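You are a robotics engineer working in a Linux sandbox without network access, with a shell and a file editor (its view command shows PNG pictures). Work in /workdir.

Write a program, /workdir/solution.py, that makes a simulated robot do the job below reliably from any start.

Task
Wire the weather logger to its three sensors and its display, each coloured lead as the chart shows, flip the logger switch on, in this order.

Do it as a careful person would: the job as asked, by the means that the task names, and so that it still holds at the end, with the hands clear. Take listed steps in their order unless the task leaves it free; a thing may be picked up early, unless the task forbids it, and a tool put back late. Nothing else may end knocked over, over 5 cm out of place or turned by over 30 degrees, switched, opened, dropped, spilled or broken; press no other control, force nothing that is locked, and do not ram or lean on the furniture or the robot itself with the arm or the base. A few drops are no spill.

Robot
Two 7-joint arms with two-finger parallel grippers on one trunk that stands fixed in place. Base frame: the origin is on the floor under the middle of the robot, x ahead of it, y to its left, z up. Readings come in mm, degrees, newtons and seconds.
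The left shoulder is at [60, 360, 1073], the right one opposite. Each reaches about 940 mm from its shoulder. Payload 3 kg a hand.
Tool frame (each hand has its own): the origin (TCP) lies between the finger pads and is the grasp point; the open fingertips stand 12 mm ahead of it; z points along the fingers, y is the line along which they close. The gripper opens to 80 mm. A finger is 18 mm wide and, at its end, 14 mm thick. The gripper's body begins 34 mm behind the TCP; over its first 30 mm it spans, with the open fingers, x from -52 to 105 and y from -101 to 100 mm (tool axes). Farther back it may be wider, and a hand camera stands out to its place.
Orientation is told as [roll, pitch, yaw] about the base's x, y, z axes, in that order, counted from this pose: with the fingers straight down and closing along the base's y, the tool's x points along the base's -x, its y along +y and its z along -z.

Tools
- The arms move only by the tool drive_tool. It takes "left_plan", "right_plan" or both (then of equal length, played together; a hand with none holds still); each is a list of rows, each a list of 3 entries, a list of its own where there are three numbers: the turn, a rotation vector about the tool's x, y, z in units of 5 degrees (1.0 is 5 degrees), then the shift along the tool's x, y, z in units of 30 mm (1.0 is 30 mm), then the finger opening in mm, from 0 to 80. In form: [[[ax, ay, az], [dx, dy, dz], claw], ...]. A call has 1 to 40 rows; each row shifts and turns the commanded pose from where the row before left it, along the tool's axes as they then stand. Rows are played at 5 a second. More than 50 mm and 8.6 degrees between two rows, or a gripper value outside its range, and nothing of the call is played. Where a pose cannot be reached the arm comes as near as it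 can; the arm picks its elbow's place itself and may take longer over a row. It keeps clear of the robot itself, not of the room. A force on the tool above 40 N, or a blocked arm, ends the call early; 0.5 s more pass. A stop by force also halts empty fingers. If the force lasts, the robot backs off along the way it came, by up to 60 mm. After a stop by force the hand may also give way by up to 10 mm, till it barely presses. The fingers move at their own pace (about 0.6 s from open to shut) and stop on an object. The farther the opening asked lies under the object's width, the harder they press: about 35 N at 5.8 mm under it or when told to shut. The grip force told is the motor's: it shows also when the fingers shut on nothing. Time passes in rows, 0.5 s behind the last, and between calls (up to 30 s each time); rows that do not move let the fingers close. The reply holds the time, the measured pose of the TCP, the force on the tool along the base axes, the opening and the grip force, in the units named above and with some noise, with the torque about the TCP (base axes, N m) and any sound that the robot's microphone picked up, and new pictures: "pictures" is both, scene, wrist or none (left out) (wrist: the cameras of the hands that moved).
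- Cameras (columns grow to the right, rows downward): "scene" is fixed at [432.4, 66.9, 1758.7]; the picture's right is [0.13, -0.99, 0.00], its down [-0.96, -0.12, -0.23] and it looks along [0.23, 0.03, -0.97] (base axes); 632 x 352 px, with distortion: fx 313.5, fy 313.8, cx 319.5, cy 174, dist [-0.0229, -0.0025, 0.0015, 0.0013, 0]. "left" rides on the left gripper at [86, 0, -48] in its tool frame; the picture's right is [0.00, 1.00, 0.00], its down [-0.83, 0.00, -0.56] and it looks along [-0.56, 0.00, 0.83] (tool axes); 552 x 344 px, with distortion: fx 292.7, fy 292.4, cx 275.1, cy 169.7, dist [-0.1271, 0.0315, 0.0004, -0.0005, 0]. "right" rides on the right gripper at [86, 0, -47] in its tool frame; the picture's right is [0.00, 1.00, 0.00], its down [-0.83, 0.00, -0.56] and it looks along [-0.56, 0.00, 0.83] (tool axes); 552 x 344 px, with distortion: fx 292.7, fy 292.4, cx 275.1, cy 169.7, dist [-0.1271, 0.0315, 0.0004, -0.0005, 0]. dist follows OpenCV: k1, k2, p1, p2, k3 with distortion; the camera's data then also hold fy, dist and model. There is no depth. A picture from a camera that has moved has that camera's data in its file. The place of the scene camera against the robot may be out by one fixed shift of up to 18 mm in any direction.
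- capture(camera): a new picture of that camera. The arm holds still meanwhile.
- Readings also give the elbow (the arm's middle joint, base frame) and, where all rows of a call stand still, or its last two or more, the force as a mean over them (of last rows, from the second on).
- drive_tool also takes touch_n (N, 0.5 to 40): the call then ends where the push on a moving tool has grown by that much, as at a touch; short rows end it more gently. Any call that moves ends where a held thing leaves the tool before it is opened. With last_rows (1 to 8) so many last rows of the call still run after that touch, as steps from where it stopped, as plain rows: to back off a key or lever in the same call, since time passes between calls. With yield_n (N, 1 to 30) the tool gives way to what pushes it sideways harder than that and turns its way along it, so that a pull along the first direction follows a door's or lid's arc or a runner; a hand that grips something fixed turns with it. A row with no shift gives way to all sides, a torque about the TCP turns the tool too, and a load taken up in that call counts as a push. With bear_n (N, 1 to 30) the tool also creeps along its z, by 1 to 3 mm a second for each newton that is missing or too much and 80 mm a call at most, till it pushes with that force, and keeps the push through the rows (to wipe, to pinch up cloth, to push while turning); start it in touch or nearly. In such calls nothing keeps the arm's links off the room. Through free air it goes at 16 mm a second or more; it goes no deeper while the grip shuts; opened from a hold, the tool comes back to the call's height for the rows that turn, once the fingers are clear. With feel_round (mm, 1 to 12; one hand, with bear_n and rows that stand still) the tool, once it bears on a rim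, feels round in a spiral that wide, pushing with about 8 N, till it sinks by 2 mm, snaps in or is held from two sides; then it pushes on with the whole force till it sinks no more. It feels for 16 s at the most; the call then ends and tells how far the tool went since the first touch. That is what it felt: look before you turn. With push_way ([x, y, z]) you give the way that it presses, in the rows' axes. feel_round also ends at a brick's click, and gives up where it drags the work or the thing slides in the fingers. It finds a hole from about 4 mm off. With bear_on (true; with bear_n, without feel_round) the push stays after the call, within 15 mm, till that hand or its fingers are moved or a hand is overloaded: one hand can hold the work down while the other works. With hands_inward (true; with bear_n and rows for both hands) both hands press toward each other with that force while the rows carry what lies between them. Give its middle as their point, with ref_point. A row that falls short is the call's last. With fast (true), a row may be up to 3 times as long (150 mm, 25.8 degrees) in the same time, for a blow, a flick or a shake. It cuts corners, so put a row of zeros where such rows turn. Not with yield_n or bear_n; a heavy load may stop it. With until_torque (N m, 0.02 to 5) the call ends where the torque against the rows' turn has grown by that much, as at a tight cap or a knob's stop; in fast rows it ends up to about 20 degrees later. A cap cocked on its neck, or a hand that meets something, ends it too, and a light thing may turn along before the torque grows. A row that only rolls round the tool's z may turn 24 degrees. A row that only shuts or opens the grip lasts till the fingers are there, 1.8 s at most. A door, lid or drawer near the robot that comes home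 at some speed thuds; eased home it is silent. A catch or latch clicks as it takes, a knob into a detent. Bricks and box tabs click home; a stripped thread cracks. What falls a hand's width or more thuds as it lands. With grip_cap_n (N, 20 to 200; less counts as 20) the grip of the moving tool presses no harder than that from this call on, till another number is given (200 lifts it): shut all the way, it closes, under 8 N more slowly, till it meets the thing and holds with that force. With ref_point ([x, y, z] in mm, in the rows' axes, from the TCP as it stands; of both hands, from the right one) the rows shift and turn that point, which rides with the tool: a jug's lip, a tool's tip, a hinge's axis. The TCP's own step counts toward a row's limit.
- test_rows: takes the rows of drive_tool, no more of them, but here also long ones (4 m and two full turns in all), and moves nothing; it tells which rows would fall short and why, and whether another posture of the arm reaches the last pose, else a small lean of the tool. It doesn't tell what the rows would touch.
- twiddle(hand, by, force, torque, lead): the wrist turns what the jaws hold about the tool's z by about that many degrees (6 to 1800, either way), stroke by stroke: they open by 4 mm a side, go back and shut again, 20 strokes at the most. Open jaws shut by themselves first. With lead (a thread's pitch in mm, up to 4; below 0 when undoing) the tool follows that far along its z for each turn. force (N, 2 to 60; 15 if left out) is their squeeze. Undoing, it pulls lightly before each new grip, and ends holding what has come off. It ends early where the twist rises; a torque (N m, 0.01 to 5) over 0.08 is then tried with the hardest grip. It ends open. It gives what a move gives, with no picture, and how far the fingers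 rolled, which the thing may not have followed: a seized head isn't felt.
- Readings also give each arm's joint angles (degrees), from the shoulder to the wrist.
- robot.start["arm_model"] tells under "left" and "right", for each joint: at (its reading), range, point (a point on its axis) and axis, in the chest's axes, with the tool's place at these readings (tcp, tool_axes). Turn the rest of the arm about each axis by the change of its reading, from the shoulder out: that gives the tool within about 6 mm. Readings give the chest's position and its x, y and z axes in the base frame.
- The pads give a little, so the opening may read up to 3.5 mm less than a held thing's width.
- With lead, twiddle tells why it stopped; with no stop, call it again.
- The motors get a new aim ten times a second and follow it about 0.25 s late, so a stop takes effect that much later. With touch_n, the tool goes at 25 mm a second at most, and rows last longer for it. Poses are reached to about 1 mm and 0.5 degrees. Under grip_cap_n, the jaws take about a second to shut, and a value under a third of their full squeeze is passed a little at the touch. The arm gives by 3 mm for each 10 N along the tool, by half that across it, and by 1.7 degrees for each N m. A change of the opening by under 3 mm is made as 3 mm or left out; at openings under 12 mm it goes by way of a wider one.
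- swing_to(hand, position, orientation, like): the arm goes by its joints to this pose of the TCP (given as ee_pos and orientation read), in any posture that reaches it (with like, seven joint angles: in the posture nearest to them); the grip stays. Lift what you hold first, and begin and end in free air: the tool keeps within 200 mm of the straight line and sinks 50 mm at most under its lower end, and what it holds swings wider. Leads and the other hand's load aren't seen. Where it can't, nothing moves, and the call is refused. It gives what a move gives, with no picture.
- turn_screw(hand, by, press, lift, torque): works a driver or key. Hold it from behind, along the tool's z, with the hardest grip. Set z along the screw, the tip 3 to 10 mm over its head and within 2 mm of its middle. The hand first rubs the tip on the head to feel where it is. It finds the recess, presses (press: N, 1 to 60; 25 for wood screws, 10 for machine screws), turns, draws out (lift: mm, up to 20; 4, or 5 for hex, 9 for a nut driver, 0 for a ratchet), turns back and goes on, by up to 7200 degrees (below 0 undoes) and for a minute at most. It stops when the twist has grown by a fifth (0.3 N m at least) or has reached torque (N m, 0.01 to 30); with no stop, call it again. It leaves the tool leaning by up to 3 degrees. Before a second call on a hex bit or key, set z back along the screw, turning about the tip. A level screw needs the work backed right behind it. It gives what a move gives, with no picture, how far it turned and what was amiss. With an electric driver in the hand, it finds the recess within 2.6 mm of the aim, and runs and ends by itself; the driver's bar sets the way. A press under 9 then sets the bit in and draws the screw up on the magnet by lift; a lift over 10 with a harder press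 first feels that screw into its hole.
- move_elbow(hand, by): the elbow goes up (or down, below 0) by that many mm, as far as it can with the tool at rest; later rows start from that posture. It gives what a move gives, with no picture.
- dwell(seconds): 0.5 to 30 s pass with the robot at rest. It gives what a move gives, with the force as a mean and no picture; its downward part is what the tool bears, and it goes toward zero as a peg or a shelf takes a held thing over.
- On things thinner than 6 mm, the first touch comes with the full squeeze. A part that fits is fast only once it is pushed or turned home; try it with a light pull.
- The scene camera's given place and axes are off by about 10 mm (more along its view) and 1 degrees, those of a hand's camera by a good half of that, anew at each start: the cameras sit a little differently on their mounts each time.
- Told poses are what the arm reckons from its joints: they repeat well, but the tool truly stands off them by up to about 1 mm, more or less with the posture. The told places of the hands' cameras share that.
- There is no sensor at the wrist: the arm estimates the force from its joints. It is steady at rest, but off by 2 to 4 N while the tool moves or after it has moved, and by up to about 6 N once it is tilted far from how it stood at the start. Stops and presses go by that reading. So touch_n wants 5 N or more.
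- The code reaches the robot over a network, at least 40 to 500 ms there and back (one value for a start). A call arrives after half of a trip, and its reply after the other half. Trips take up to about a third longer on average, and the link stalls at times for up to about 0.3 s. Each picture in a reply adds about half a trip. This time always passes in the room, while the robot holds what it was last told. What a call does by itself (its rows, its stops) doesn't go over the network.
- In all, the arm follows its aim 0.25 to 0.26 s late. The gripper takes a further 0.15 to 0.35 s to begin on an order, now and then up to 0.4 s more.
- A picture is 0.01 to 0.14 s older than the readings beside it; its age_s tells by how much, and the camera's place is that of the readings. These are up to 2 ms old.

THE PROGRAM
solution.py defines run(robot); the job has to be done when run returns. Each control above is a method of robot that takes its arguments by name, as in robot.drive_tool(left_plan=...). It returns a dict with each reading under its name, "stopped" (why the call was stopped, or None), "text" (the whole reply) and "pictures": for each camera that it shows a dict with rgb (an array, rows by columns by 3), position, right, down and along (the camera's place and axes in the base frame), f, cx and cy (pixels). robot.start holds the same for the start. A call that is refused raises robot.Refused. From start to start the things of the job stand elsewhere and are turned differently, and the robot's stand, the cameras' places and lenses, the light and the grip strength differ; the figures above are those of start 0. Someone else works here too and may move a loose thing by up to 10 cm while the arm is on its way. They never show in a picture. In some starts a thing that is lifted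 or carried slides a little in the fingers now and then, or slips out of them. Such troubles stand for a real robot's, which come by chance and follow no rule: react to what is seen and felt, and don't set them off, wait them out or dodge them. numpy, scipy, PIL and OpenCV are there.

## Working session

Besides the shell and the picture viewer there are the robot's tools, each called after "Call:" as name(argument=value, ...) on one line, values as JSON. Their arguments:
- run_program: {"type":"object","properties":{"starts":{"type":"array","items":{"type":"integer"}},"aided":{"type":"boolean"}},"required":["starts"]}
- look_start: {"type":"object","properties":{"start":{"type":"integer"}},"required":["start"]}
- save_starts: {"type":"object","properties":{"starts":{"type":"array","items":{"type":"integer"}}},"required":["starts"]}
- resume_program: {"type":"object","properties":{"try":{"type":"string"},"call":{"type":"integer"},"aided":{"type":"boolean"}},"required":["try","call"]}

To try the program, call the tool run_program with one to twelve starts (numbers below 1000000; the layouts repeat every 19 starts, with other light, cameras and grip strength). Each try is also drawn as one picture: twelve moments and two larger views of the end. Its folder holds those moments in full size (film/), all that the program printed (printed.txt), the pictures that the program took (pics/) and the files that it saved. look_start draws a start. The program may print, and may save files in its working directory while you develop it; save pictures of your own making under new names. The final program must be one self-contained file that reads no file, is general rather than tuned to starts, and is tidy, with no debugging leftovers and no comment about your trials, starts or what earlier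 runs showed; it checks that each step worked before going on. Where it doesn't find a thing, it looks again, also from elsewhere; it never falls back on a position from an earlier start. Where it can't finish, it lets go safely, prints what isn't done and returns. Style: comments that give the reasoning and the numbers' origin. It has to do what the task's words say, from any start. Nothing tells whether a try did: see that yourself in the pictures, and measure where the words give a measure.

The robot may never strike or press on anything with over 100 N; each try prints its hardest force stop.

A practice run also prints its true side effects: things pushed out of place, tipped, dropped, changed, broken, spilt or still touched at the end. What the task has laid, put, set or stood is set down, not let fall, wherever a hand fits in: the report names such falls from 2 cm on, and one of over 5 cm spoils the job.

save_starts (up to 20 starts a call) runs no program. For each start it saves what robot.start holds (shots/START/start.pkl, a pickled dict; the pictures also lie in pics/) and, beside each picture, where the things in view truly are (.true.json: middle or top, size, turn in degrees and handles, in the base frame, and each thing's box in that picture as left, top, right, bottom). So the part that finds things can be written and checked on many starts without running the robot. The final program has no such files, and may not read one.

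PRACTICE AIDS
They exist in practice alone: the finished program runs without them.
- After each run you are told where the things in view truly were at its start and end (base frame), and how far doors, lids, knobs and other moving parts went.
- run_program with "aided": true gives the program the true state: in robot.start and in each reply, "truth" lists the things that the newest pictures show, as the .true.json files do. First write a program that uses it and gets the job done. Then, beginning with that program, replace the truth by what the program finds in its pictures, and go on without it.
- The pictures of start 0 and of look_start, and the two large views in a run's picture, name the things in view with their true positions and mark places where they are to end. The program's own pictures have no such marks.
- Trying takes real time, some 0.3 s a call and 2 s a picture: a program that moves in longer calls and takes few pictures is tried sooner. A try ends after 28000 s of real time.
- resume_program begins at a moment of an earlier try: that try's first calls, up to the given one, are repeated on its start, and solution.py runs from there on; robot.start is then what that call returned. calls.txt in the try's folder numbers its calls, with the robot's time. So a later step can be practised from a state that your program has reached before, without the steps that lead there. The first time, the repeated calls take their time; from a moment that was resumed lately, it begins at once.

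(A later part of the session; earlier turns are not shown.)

View /workdir/dev/m0.png

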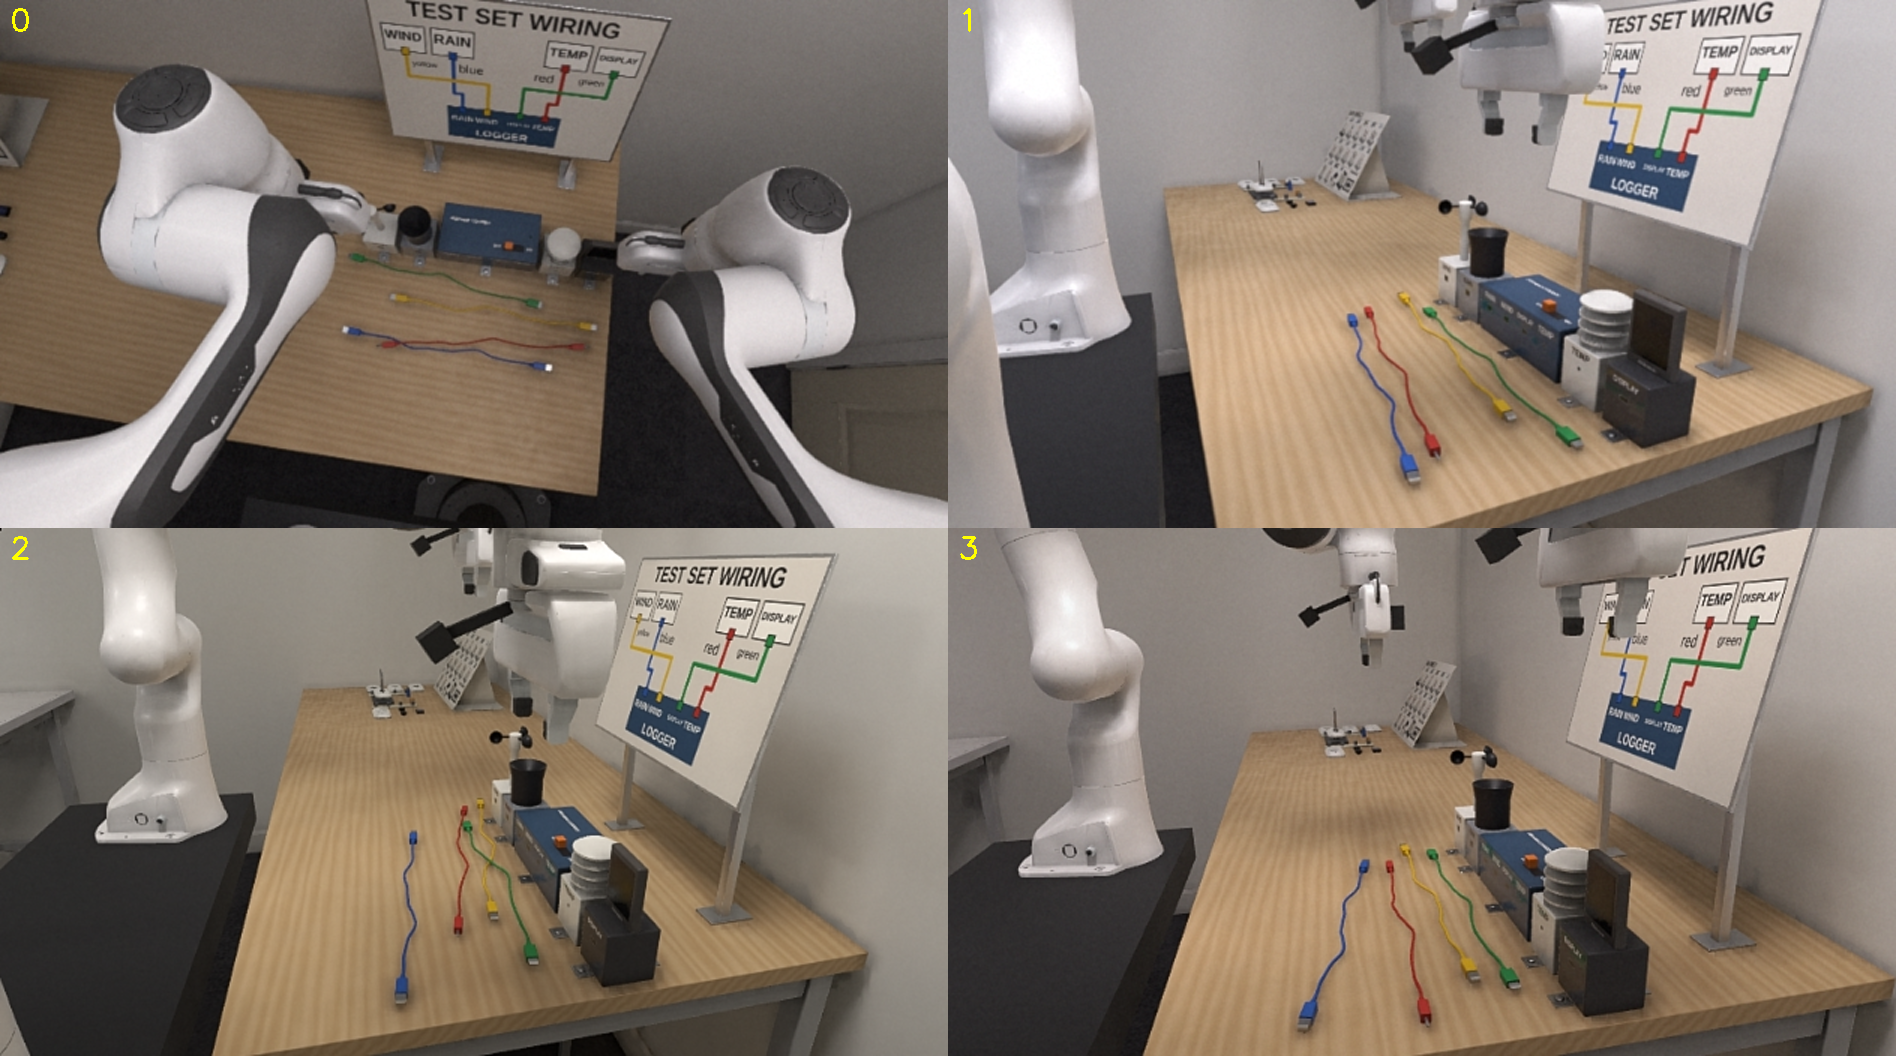

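View /workdir/dev/m1.png

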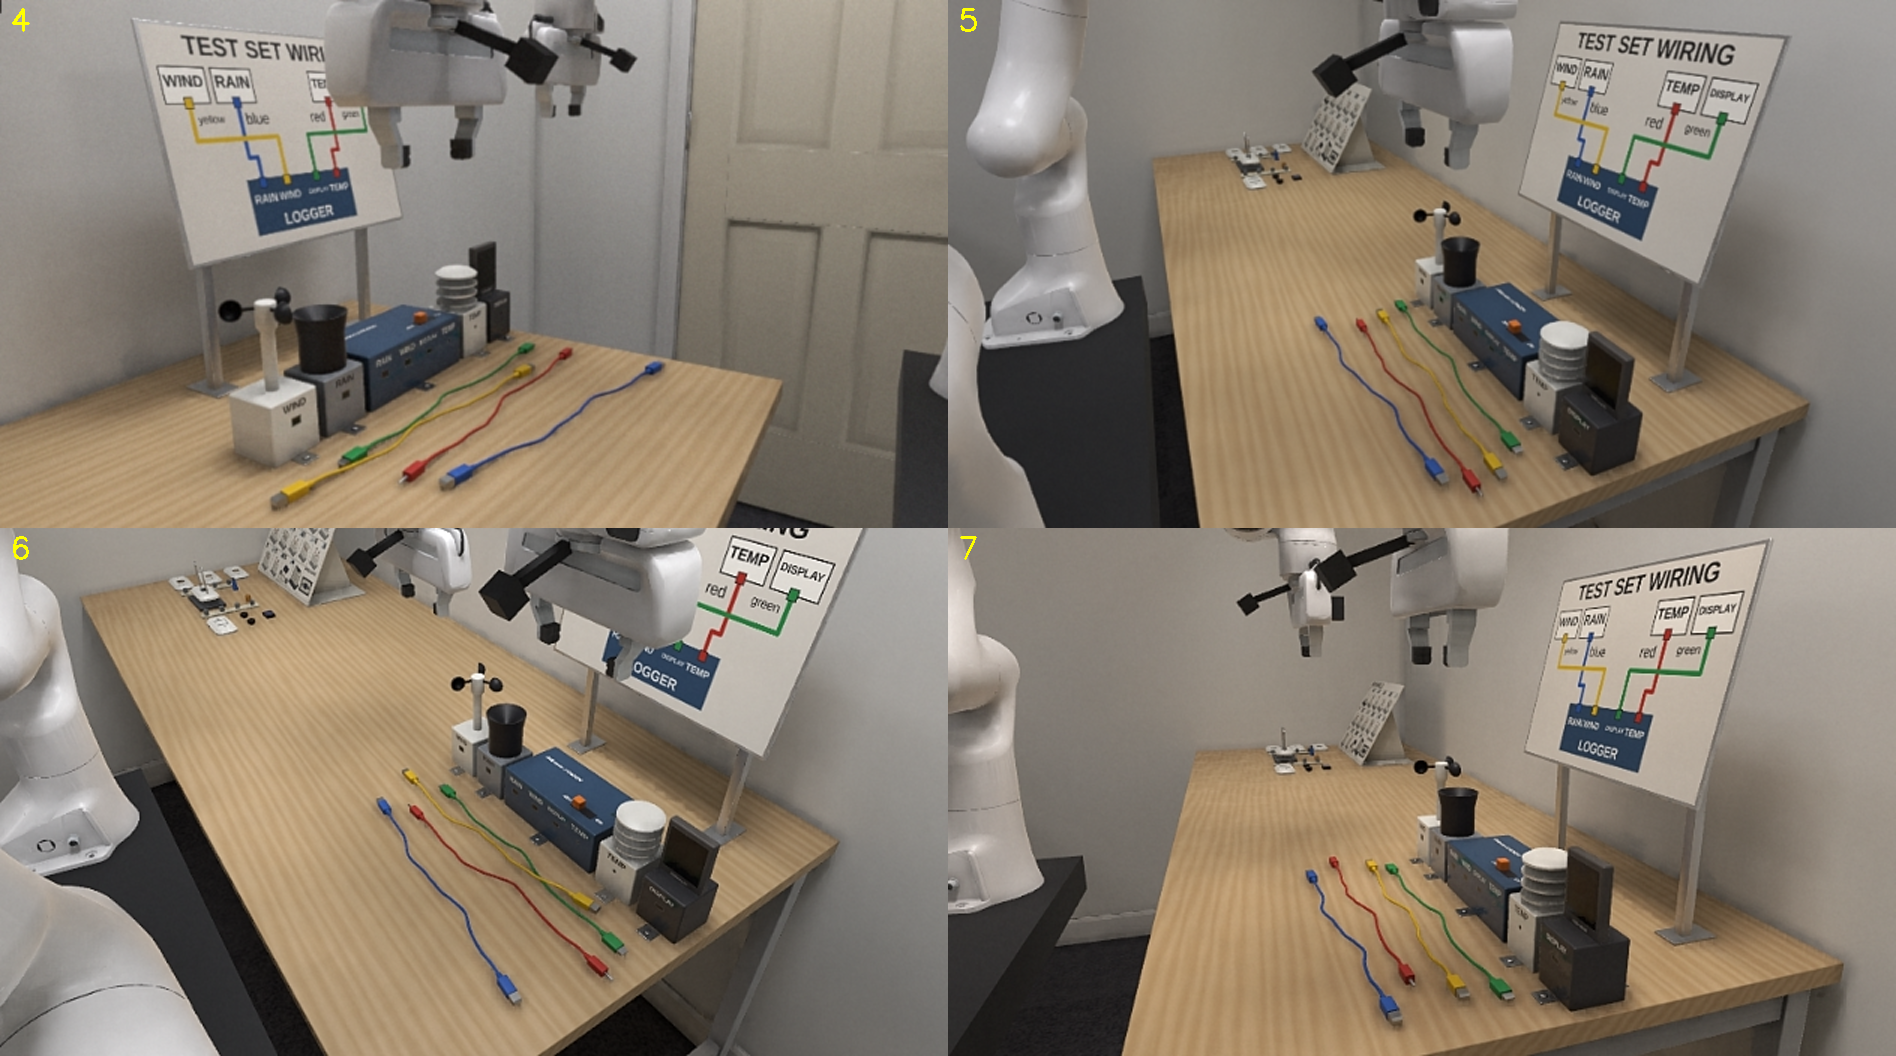

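View /workdir/dev/m2.png

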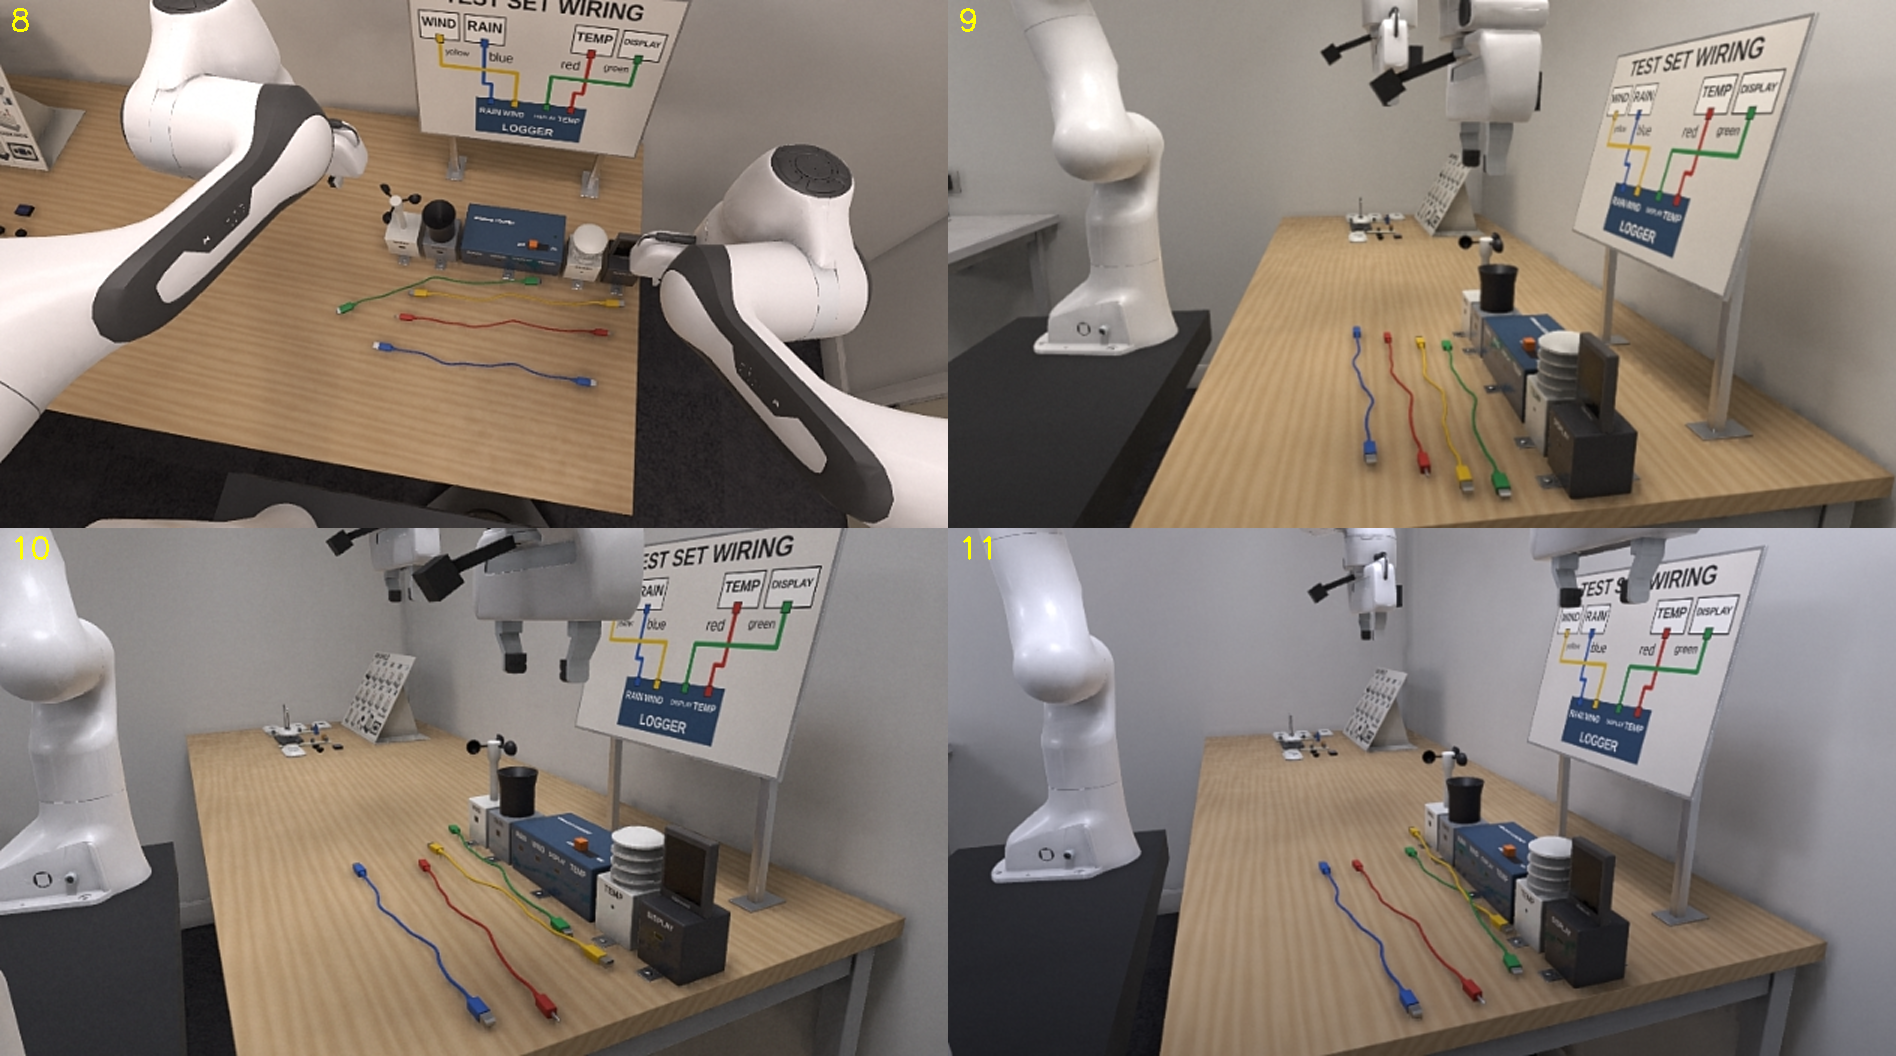

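View /workdir/dev/m3.png

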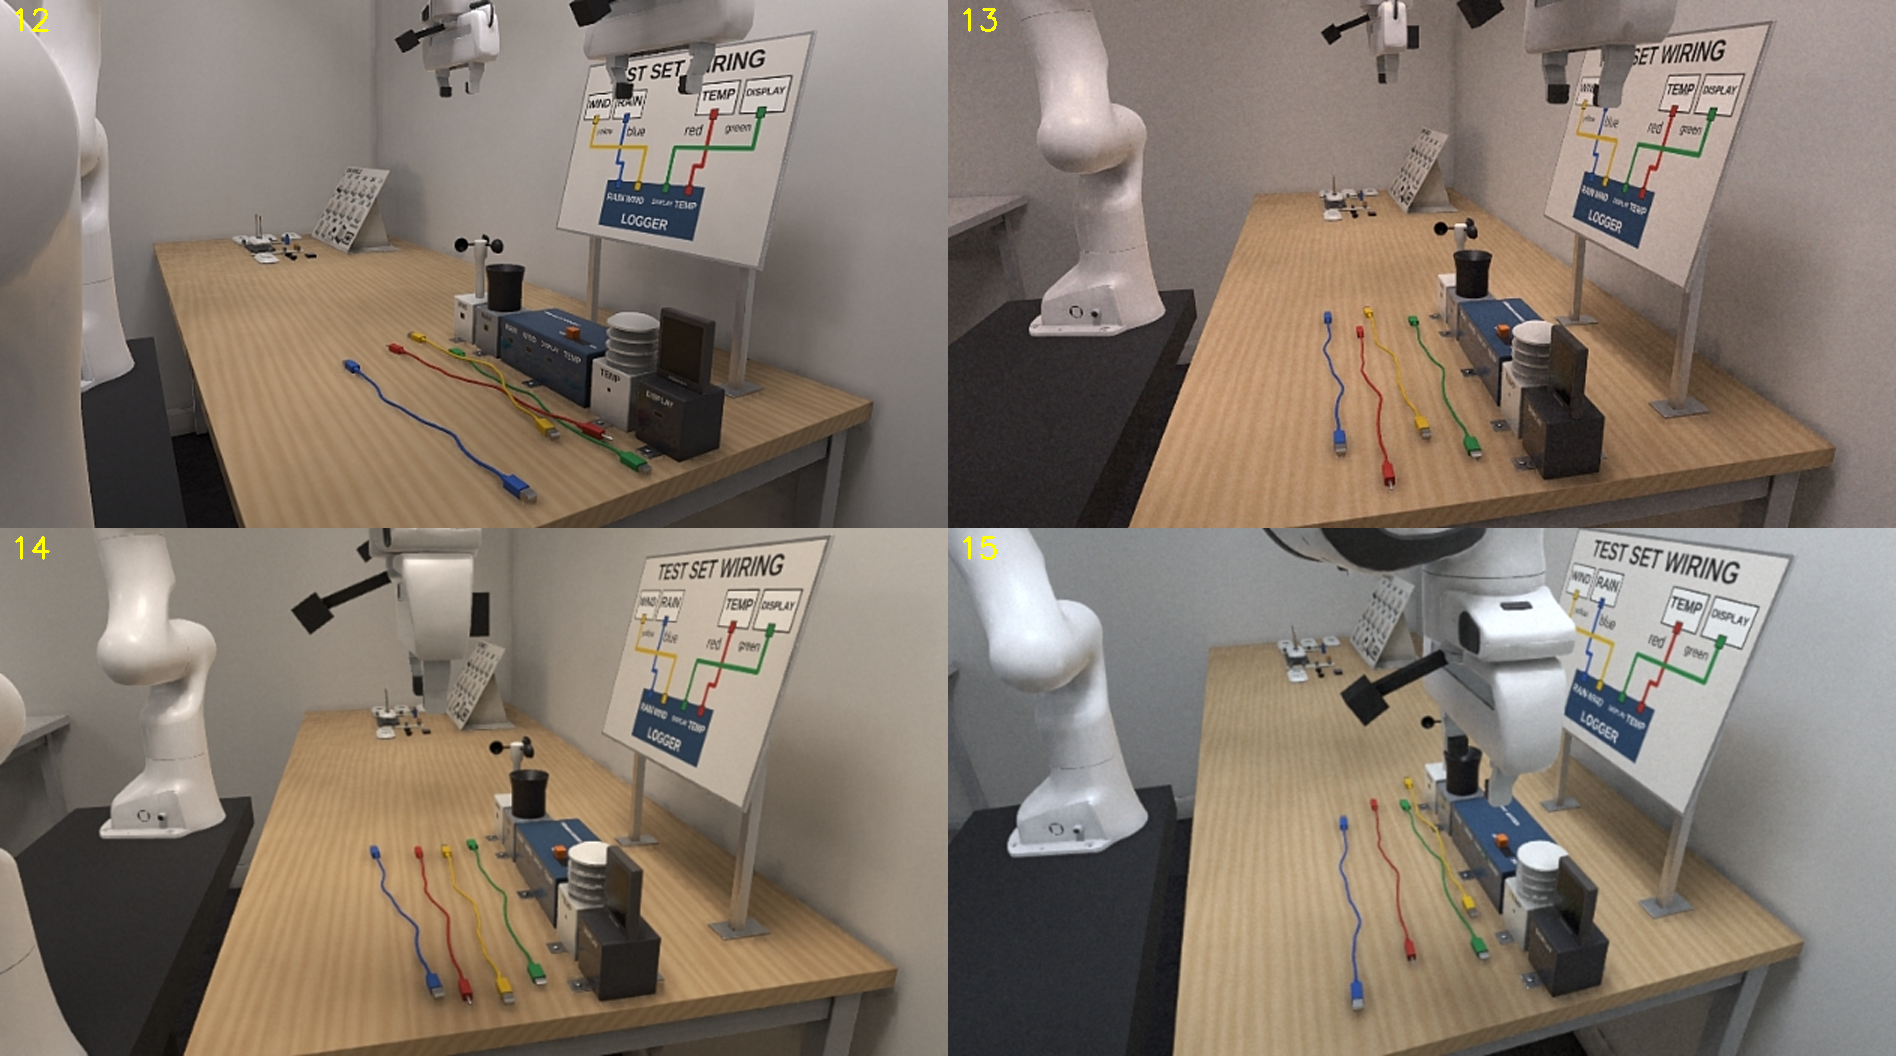

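View /workdir/dev/m4.png

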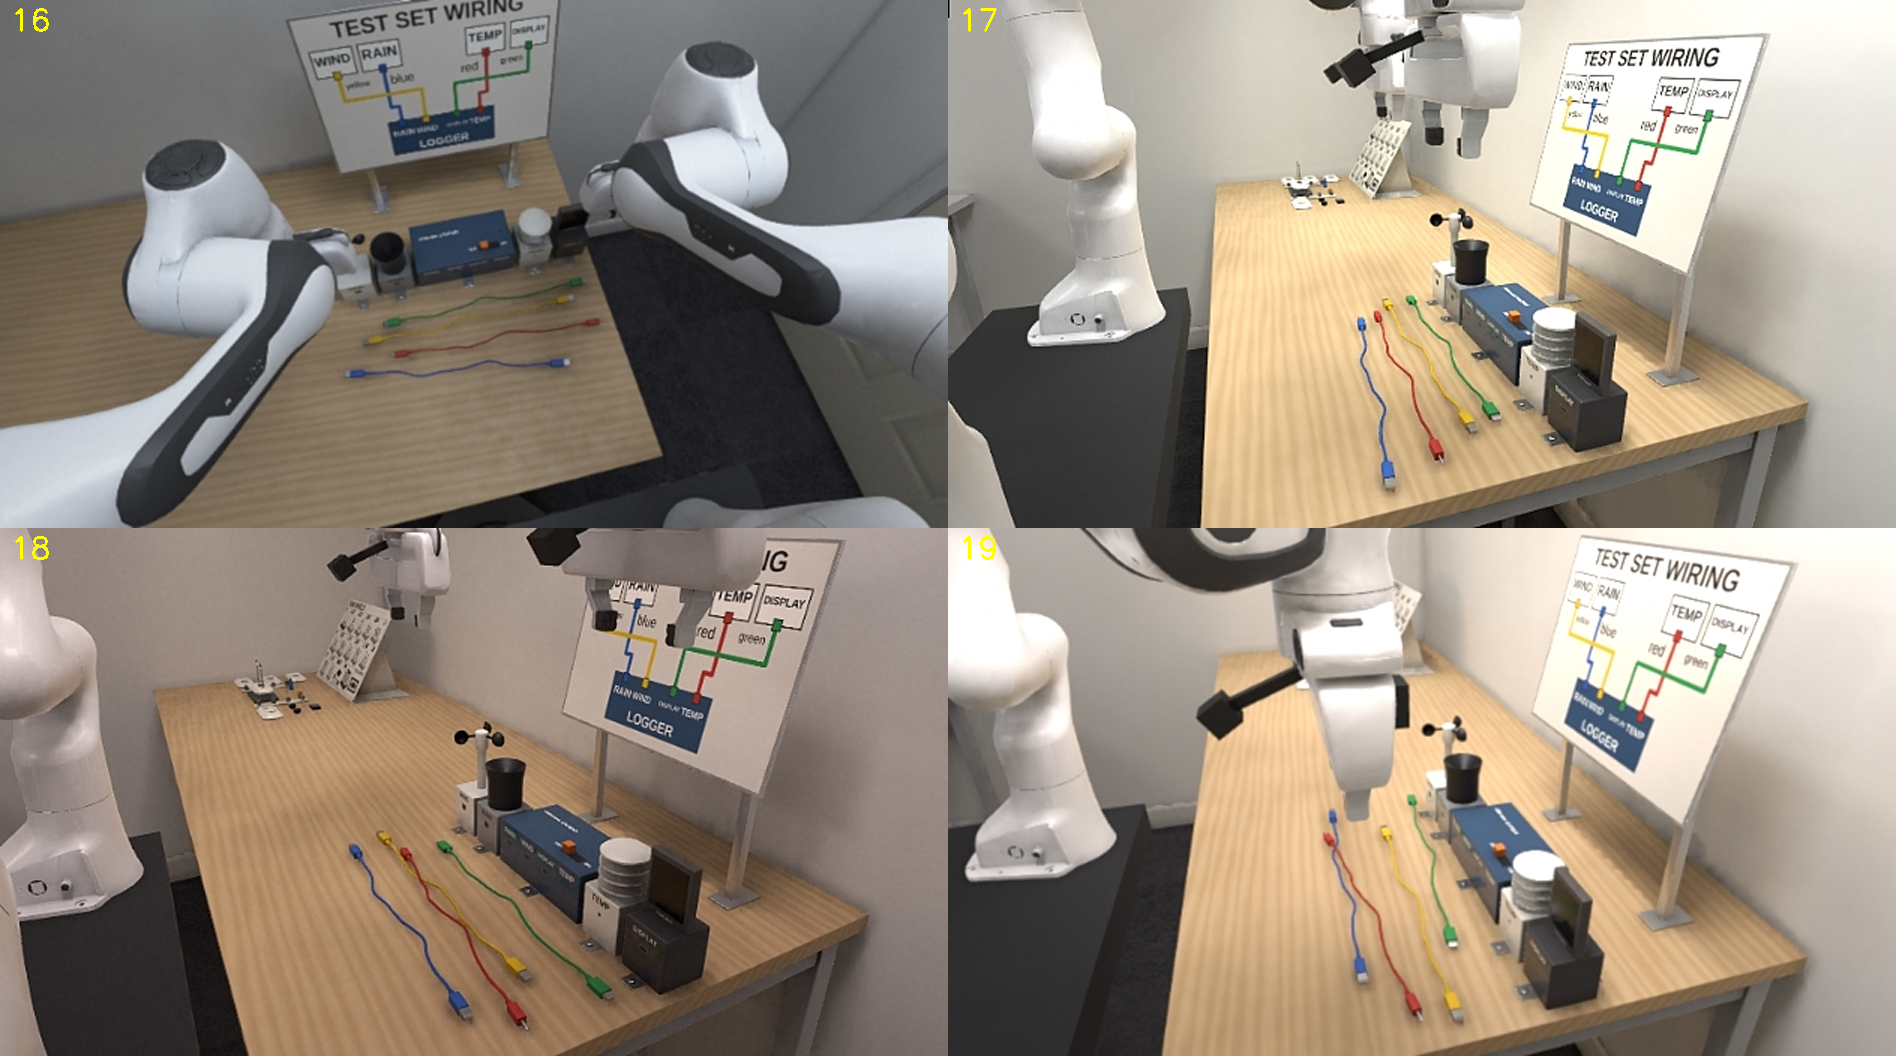

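```bash
cd /workdir; cat > dev/tt.py <<'E'
import json
for s in range(20):
    seen={}
    for c in ('scene','left','right'):
        for t in json.load(open(f'shots/{s}/pics/000_{c}.true.json'))['things']:
            seen[(t['name'],tuple(t['centre']))]=t
    print('---',s)
    out=[]
    for k,t in sorted(seen.items()):
        if 'plug' in k[0]: out.append(f"{k[0][0]}{[int(v) for v in k[1]]} {t['yaw']:.0f}/{t['tilt']}")
        elif 'switch' in k[0]: print('switch',t['centre'],t['axis'],t['shut_open'])
        elif 'lead' not in k[0]: print(t)
    print('; '.join(out))
E
python3 dev/tt.py
```

```text
--- 0
switch [727.0, 40.0, 815.0] [0.0, -1.0, 0.0] [0.0, 22.0]
b[497, -60, 736] 178/90; b[516, 347, 736] -3/90; g[629, -30, 735] 173/90; g[679, 370, 735] -7/90; r[498, 268, 736] 14/90; r[549, -137, 736] -173/90; y[594, -148, 736] 179/90; y[601, 259, 736] -1/90
--- 1
switch [677.0, -10.0, 815.0] [0.0, -1.0, 0.0] [0.0, 22.0]
b[402, -169, 736] 171/90; b[465, 233, 736] -9/90; g[588, -185, 735] 179/90; g[597, 218, 735] -1/90; r[440, -144, 736] 171/90; r[502, 259, 736] -9/90; y[549, -108, 736] 175/90; y[582, 297, 736] -5/90
--- 2
switch [677.0, -10.0, 815.0] [0.0, -1.0, 0.0] [0.0, 22.0]
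b[413, -191, 736] 171/90; b[479, 211, 736] -9/90; g[585, -157, 735] 171/90; g[587, 242, 735] -4/90; r[504, -79, 736] 167/90; r[598, 318, 736] -18/90; y[561, -51, 736] 173/90; y[639, 346, 736] -10/90
--- 3
switch [677.0, -10.0, 815.0] [0.0, -1.0, 0.0] [0.0, 22.0]
b[370, -171, 736] 165/90; b[475, 222, 736] -15/90; g[598, -151, 735] 180/90; g[598, 252, 735] 0/90; r[489, -194, 736] 176/90; r[516, 213, 736] -4/90; y[555, 282, 736] 0/90; y[558, -125, 736] -180/90
--- 4
switch [777.0, -60.0, 815.0] [0.0, -1.0, 0.0] [0.0, 22.0]
b[481, -237, 736] 168/90; b[565, 161, 736] -12/90; g[684, -217, 735] 179/90; g[690, 186, 735] -1/90; r[611, 182, 736] 1/90; r[618, -226, 736] -179/90; y[642, -127, 736] 173/90; y[692, 277, 736] -7/90
--- 5
switch [677.0, -110.0, 815.0] [0.0, -1.0, 0.0] [0.0, 22.0]
b[450, 156, 736] 4/90; b[481, -250, 736] -176/90; g[593, -242, 735] 178/90; g[604, 160, 735] -2/90; r[513, -286, 736] -180/90; r[513, 122, 736] 0/90; y[551, -272, 736] 179/90; y[559, 135, 736] -1/90
--- 6
switch [677.0, -110.0, 815.0] [0.0, -1.0, 0.0] [0.0, 22.0]
b[428, -262, 736] 173/90; b[476, 142, 736] -7/90; g[585, -286, 735] 180/90; g[588, 117, 735] 0/90; r[513, 99, 736] 1/90; r[542, -305, 736] -179/90; y[557, 191, 736] -1/90; y[603, -212, 736] -166/88
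--- 7
switch [777.0, 40.0, 815.0] [0.0, -1.0, 0.0] [0.0, 22.0]
b[545, 280, 736] 3/90; b[569, -127, 736] -177/90; g[683, 278, 735] 2/90; g[697, -125, 735] -178/90; r[592, 340, 736] 2/90; r[606, -67, 736] -178/90; y[652, -107, 736] -180/90; y[652, 300, 736] 0/90
--- 8
switch [677.0, -10.0, 815.0] [0.0, -1.0, 0.0] [0.0, 22.0]
b[433, -146, 736] 179/90; b[440, 261, 736] -1/90; g[510, 361, 735] 33/90; g[629, -18, 735] -172/90; r[509, 232, 736] 4/90; r[538, -175, 736] -176/90; y[566, 212, 736] 6/90; y[605, -193, 736] -173/90
--- 9
switch [677.0, 40.0, 815.0] [0.0, -1.0, 0.0] [0.0, 22.0]
b[450, -69, 736] 180/90; b[452, 338, 736] 0/90; g[585, -151, 735] 177/90; g[604, 252, 735] -3/90; r[505, 304, 736] 0/90; r[509, -104, 736] -180/90; y[548, -137, 736] 178/90; y[560, 270, 736] -2/90
--- 10
switch [677.0, -10.0, 815.0] [0.0, -1.0, 0.0] [0.0, 22.0]
b[428, 227, 736] 1/90; b[438, -179, 736] -179/90; g[609, -65, 735] 176/90; g[638, 336, 735] -7/88; r[502, -206, 736] 177/90; r[525, 201, 736] -3/90; y[570, 258, 736] 5/90; y[606, -147, 736] -175/90
--- 11
switch [677.0, -10.0, 815.0] [0.0, -1.0, 0.0] [0.0, 22.0]
b[437, 203, 736] 4/90; b[463, -203, 736] -176/90; g[601, 232, 735] 1/90; g[605, -167, 735] 171/90; r[493, 199, 736] 6/90; r[537, -207, 736] -174/90; y[635, -73, 736] -175/90; y[640, 334, 736] 0/89
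--- 12
switch [677.0, -10.0, 815.0] [0.0, -1.0, 0.0] [0.0, 22.0]
b[425, 211, 736] 5/90; b[460, -195, 736] -175/90; g[600, 191, 735] 0/90; g[602, -212, 735] -180/90; r[517, 258, 736] 16/90; r[610, -139, 736] -166/89; y[565, -102, 736] 171/90; y[576, 296, 736] 11/90
--- 13
switch [677.0, -10.0, 815.0] [0.0, -1.0, 0.0] [0.0, 22.0]
b[431, -118, 736] 179/90; b[435, 289, 736] -1/90; g[588, -160, 735] 180/90; g[592, 243, 735] 0/90; r[480, -196, 736] 179/90; r[489, 212, 736] -1/90; y[513, 299, 736] 3/90; y[537, -107, 736] -177/90
--- 14
switch [677.0, -110.0, 815.0] [0.0, -1.0, 0.0] [0.0, 22.0]
b[421, 133, 736] 7/90; b[473, -271, 736] -173/90; g[595, 131, 735] 0/90; g[596, -272, 735] -180/90; r[497, 118, 736] 1/90; r[506, -290, 736] -179/90; y[544, 110, 736] 1/90; y[550, -297, 736] -179/90
--- 15
switch [677.0, -10.0, 815.0] [0.0, -1.0, 0.0] [0.0, 22.0]
b[423, -161, 736] 172/90; b[478, 242, 736] -8/90; g[596, -128, 735] 179/90; g[604, 274, 735] -1/90; r[505, -111, 736] 174/90; r[547, 295, 736] -6/90; y[614, -45, 736] 177/90; y[634, 361, 736] -5/90
--- 16
switch [677.0, -110.0, 815.0] [0.0, -1.0, 0.0] [0.0, 22.0]
b[423, -206, 736] 170/90; b[491, 195, 736] -10/90; g[583, 106, 735] 0/90; g[585, -297, 735] -180/90; r[489, -305, 736] 177/90; r[512, 102, 736] -3/90; y[552, -257, 736] -180/90; y[552, 149, 736] 0/90
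--- 17
switch [677.0, -10.0, 815.0] [0.0, -1.0, 0.0] [0.0, 22.0]
b[418, -198, 736] 172/90; b[478, 204, 736] -8/90; g[587, -121, 735] 178/90; g[600, 282, 735] -2/90; r[487, -178, 736] 176/90; r[515, 229, 736] -4/90; y[546, -134, 736] 180/90; y[547, 273, 736] 0/90
--- 18
switch [677.0, -10.0, 815.0] [0.0, -1.0, 0.0] [0.0, 22.0]
b[436, -140, 736] 178/90; b[448, 267, 736] -2/90; g[586, 211, 735] 1/90; g[594, -192, 735] -179/90; r[485, -186, 736] 176/90; r[518, 220, 736] -5/88; y[507, 289, 736] 2/90; y[526, -118, 736] -177/90
--- 19
switch [727.0, 40.0, 815.0] [0.0, -1.0, 0.0] [0.0, 22.0]
b[497, -60, 736] 178/90; b[516, 347, 736] -3/90; g[629, -30, 735] 173/90; g[679, 370, 735] -7/90; r[498, 268, 736] 14/90; r[549, -137, 736] -173/90; y[594, -148, 736] 179/90; y[601, 259, 736] -1/90
```

```bash
cd /workdir; cat > dev/base.py <<'E'
import numpy as np, cv2, pickle
from scipy.spatial.transform import Rotation as Rot
R0=np.diag([-1.,1.,-1.])
def rpy(r,p,y): return Rot.from_euler('xyz',[r,p,y],degrees=True).as_matrix()@R0
class Rig:
    def __init__(s,robot):
        s.r=robot; s.last=robot.start; s.log=[]
    def pose(s,h):
        return np.array(s.last[h+'_ee_pos'],float), rpy(*s.last[h+'_orientation'])
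    def rows(s,p0,Ra,p1,Rb,claw,step=30,turn=7):
        rv=Rot.from_matrix(Ra.T@Rb).as_rotvec(); d=np.asarray(p1,float)-p0
        n=int(max(1,np.ceil(np.linalg.norm(d)/step),np.ceil(np.degrees(np.linalg.norm(rv))/turn)))
        out=[]
        for i in range(n):
            Ri=Ra@Rot.from_rotvec(rv*i/n).as_matrix()
            out.append([(np.degrees(rv)/n/5).tolist(),(Ri.T@d/n/30).tolist(),float(claw)])
        return out
    def go(s,h,p,R,claw,step=30,turn=7,**kw):
        p0,Ra=s.pose(h)
        rows=s.rows(p0,Ra,p,R,claw,step,turn)
        for i in range(0,len(rows),40):
            s.last=s.r.drive_tool(**{h+'_plan':rows[i:i+40]},**kw)
            if s.last['stopped']: print('STOP',s.last['stopped']); break
        q,Q=s.pose(h)
        print(h,'t',s.last['time'],'to',np.round(p,1),'err',np.round(q-p,1),np.round(np.degrees(Rot.from_matrix(Q@R.T).as_rotvec()),2),'F',s.last[h+'_ft_force'],'T',s.last[h+'_torque'],'op',s.last[h+'_opening'],s.last[h+'_gripper_force'],'J',s.last[h+'_joint angles'])
        return s.last
    def snap(s,c,tag=''):
        r=s.r.capture(camera=c); r['tag']=tag; s.log.append(r); return r
    def save(s): pickle.dump(s.log,open('log.pkl','wb'))
E
cat > dev/e1.py <<'E'
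def run(robot):
    g=Rig(robot)
    g.go('left',[500,450,1100],rpy(0,0,0),80)
    for y in (-130,-60,10,80,150,230,300):
        g.go('right',[630,y,860],rpy(0,-35,0),80)
        r=g.snap('right','front%d'%y)
    print(r['text']); print(r.keys())
    print(g.last['text'])
    # plugs
    for (x,y,yaw) in ((497,-60,178),(549,-137,187),(594,-148,179),(629,-30,173)):
        g.go('right',[x,y,860],rpy(0,0,0),80)
        g.go('right',[x,y,860],rpy(0,-15,yaw+90),80)
        g.go('right',[x-20,y,790],rpy(0,-15,yaw+90),80)
        g.snap('right','back')
        g.go('right',[x,y,860],rpy(0,0,0),80)
        g.go('right',[x,y,775],rpy(0,-20,0),80)
        g.snap('right','side')
        g.go('right',[x-20,y,860],rpy(0,-15,yaw-90),80)
        g.go('right',[x-20,y,790],rpy(0,-25,yaw-90),80)
        g.snap('right','nose')
        g.go('right',[x-20,y,860],rpy(0,-15,yaw-90),80)
    g.save()
E
cat dev/base.py dev/e1.py > solution.py
```

```text
(no output)
```

Call:
run_program(starts=[0], aided=true)

```text
start 0: the program ran to its end; ended at 98 s after 59 calls; force stops 1, the hardest at 130 N; side effects: none; picture: runs/002_start0/film.png
truly, at the start (base frame, mm): blue lead middle [505.0, 144.0, 733.0]; blue plug middle [516.0, 347.0, 736.0], turned -3.0 degrees; blue plug middle [497.0, -60.0, 736.0], turned 178.0 degrees; red lead middle [529.0, 66.0, 733.0]; red plug middle [498.0, 268.0, 736.0], turned 14.0 degrees; red plug middle [549.0, -137.0, 736.0], turned -173.0 degrees; yellow lead middle [598.0, 55.0, 733.0]; yellow plug middle [601.0, 259.0, 736.0], turned -1.0 degrees; yellow plug middle [594.0, -148.0, 736.0], turned 179.0 degrees; green lead middle [654.0, 170.0, 733.0]; green plug middle [679.0, 370.0, 735.0], turned -7.0 degrees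; green plug middle [629.0, -30.0, 735.0], turned 173.0 degrees; logger switch middle [727.0, 40.0, 815.0], slid to 0.0 (shut 0.0, open 22.0)
truly, at the end (base frame, mm): blue lead middle [505.0, 144.0, 733.0]; blue plug middle [516.0, 347.0, 736.0], turned -3.0 degrees; blue plug middle [497.0, -60.0, 736.0], turned 178.0 degrees; red lead middle [529.0, 66.0, 733.0]; red plug middle [498.0, 268.0, 736.0], turned 14.0 degrees; red plug middle [549.0, -137.0, 736.0], turned -173.0 degrees; yellow lead middle [598.0, 55.0, 733.0]; yellow plug middle [601.0, 259.0, 736.0], turned -1.0 degrees; yellow plug middle [594.0, -148.0, 736.0], turned 179.0 degrees; green lead middle [654.0, 170.0, 733.0]; green plug middle [679.0, 370.0, 735.0], turned -7.0 degrees; green plug middle [629.0, -30.0, 735.0], turned 173.0 degrees; logger switch middle [727.0, 40.0, 815.0], slid to 0.0 (shut 0.0, open 22.0)
truly, parts that move: logger switch slides from 0 (shut) to 22 (open) mm: 0 at the start, 0 to 0 on the way, 0 at the end
0.   0.1  0.47] F [0.2, -2.3, 0.7] T [0.28, 0.05, 0.01] op 80.0 0.1 J [57.1, 36.7, -31.3, 119.5, 8.8, 36.3, 112.8]
right t 68.7 to [ 594 -148  860] err [-0.6  0.5 -0.3] [-0.1 -0.3 -0. ] F [-0.9, -0.8, 0.2] T [0.02, 0.0, 0.05] op 80.0 0.1 J [31.5, 22.9, -9.6, 122.4, 6.1, 35.0, 17.6]
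right t 70.2 to [ 594 -148  775] err [-0.2 -0.1 -0.3] [-0.09  0.3  -0.23] F [-0.7, -0.9, 0.2] T [0.08, 0.22, 0.16] op 80.0 0.1 J [40.4, 34.9, -16.4, 130.8, 2.0, -2.0, 26.5]
right t 73.9 to [ 574 -148  860] err [ 0.3  0.1 -0.3] [-0.   -0.1   0.17] F [0.2, -0.6, -1.3] T [0.06, 0.16, 0.13] op 80.0 0.0 J [-31.5, 30.4, 49.5, 129.4, -18.1, 26.9, -60.3]
right t 75.2 to [ 574 -148  790] err [0.3 0.5 0.1] [-0.2  -0.09 -0.14] F [-1.4, -2.7, 1.1] T [0.17, 0.16, -0.05] op 80.0 0.1 J [-32.4, 44.1, 45.9, 128.9, -19.9, 15.7, -66.2]
right t 76.8 to [ 574 -148  860] err [-0.4 -1.2  0.4] [ 0.3   0.09 -0.17] F [-2.0, -0.1, -2.3] T [0.02, 0.14, -0.07] op 80.0 0.0 J [-32.0, 30.3, 49.8, 129.7, -17.5, 26.9, -60.5]
right t 80.1 to [629 -30 860] err [-0.5  0.  -1.2] [ 0.1 -0.1  0. ] F [-1.2, -3.4, -3.0] T [0.4, 0.06, 0.09] op 80.0 0.1 J [15.1, 35.4, 16.6, 102.3, -13.7, 44.2, 38.6]
right t 84.4 to [629 -30 860] err [-0.7 -0.3  0.4] [-0.08  0.2   0.15] F [-0.2, -2.3, 0.4] T [0.25, 0.15, -0.04] op 80.0 0.2 J [65.1, 47.0, -39.8, 92.1, 19.1, 60.6, 118.6]
right t 86.4 to [609 -30 790] err [0.4 0.7 0. ] [-0.01 -0.1   0.03] F [-0.7, -2.2, 0.0] T [0.29, 0.04, 0.09] op 80.0 0.1 J [70.0, 54.9, -42.9, 95.0, 29.0, 54.6, 115.2]
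right t 90.2 to [629 -30 860] err [-0.7  1.3  0.4] [-0.2  0.2  0.2] F [-0.7, -3.7, -2.4] T [0.4, 0.06, 0.02] op 80.0 0.0 J [50.4, 36.6, -22.4, 101.7, 18.3, 45.6, 18.8]
right t 91.7 to [629 -30 775] err [ 1.1 -0.4  0.5] [-0.  -0.2 -0.2] F [-1.2, 0.0, -0.6] T [-0.07, 0.1, 0.12] op 80.0 0.0 J [56.3, 45.4, -23.6, 111.9, 18.8, 10.2, 23.6]
right t 95.1 to [609 -30 860] err [-0.1 -0.9  0.1] [0.21 0.07 0.13] F [0.8, -1.6, -2.5] T [0.13, 0.23, 0.06] op 80.0 0.1 J [10.2, 30.9, 19.8, 114.1, 5.6, 28.3, -61.3]
STOP stopped in row 3 (right hand): the force on the tool passed its limit at 130 N (the readings are from after the stop); the commanded pose is now the measured one
right t 96.3 to [609 -30 790] err [-0.5 -0.4 35.5] [-5.15 -0.12 -0.21] F [1.6, -2.1, 0.3] T [0.09, 0.35, 0.12] op 80.0 0.0 J [6.4, 35.7, 23.5, 115.5, 8.9, 20.0, -66.6]
right t 97.7 to [609 -30 860] err [ 0.8  0.  -0.1] [-0.05  0.4   0.4 ] F [0.7, -2.8, -0.3] T [0.16, 0.27, 0.11] op 80.0 0.0 J [10.3, 31.2, 19.8, 113.5, 5.3, 29.0, -61.1]
```

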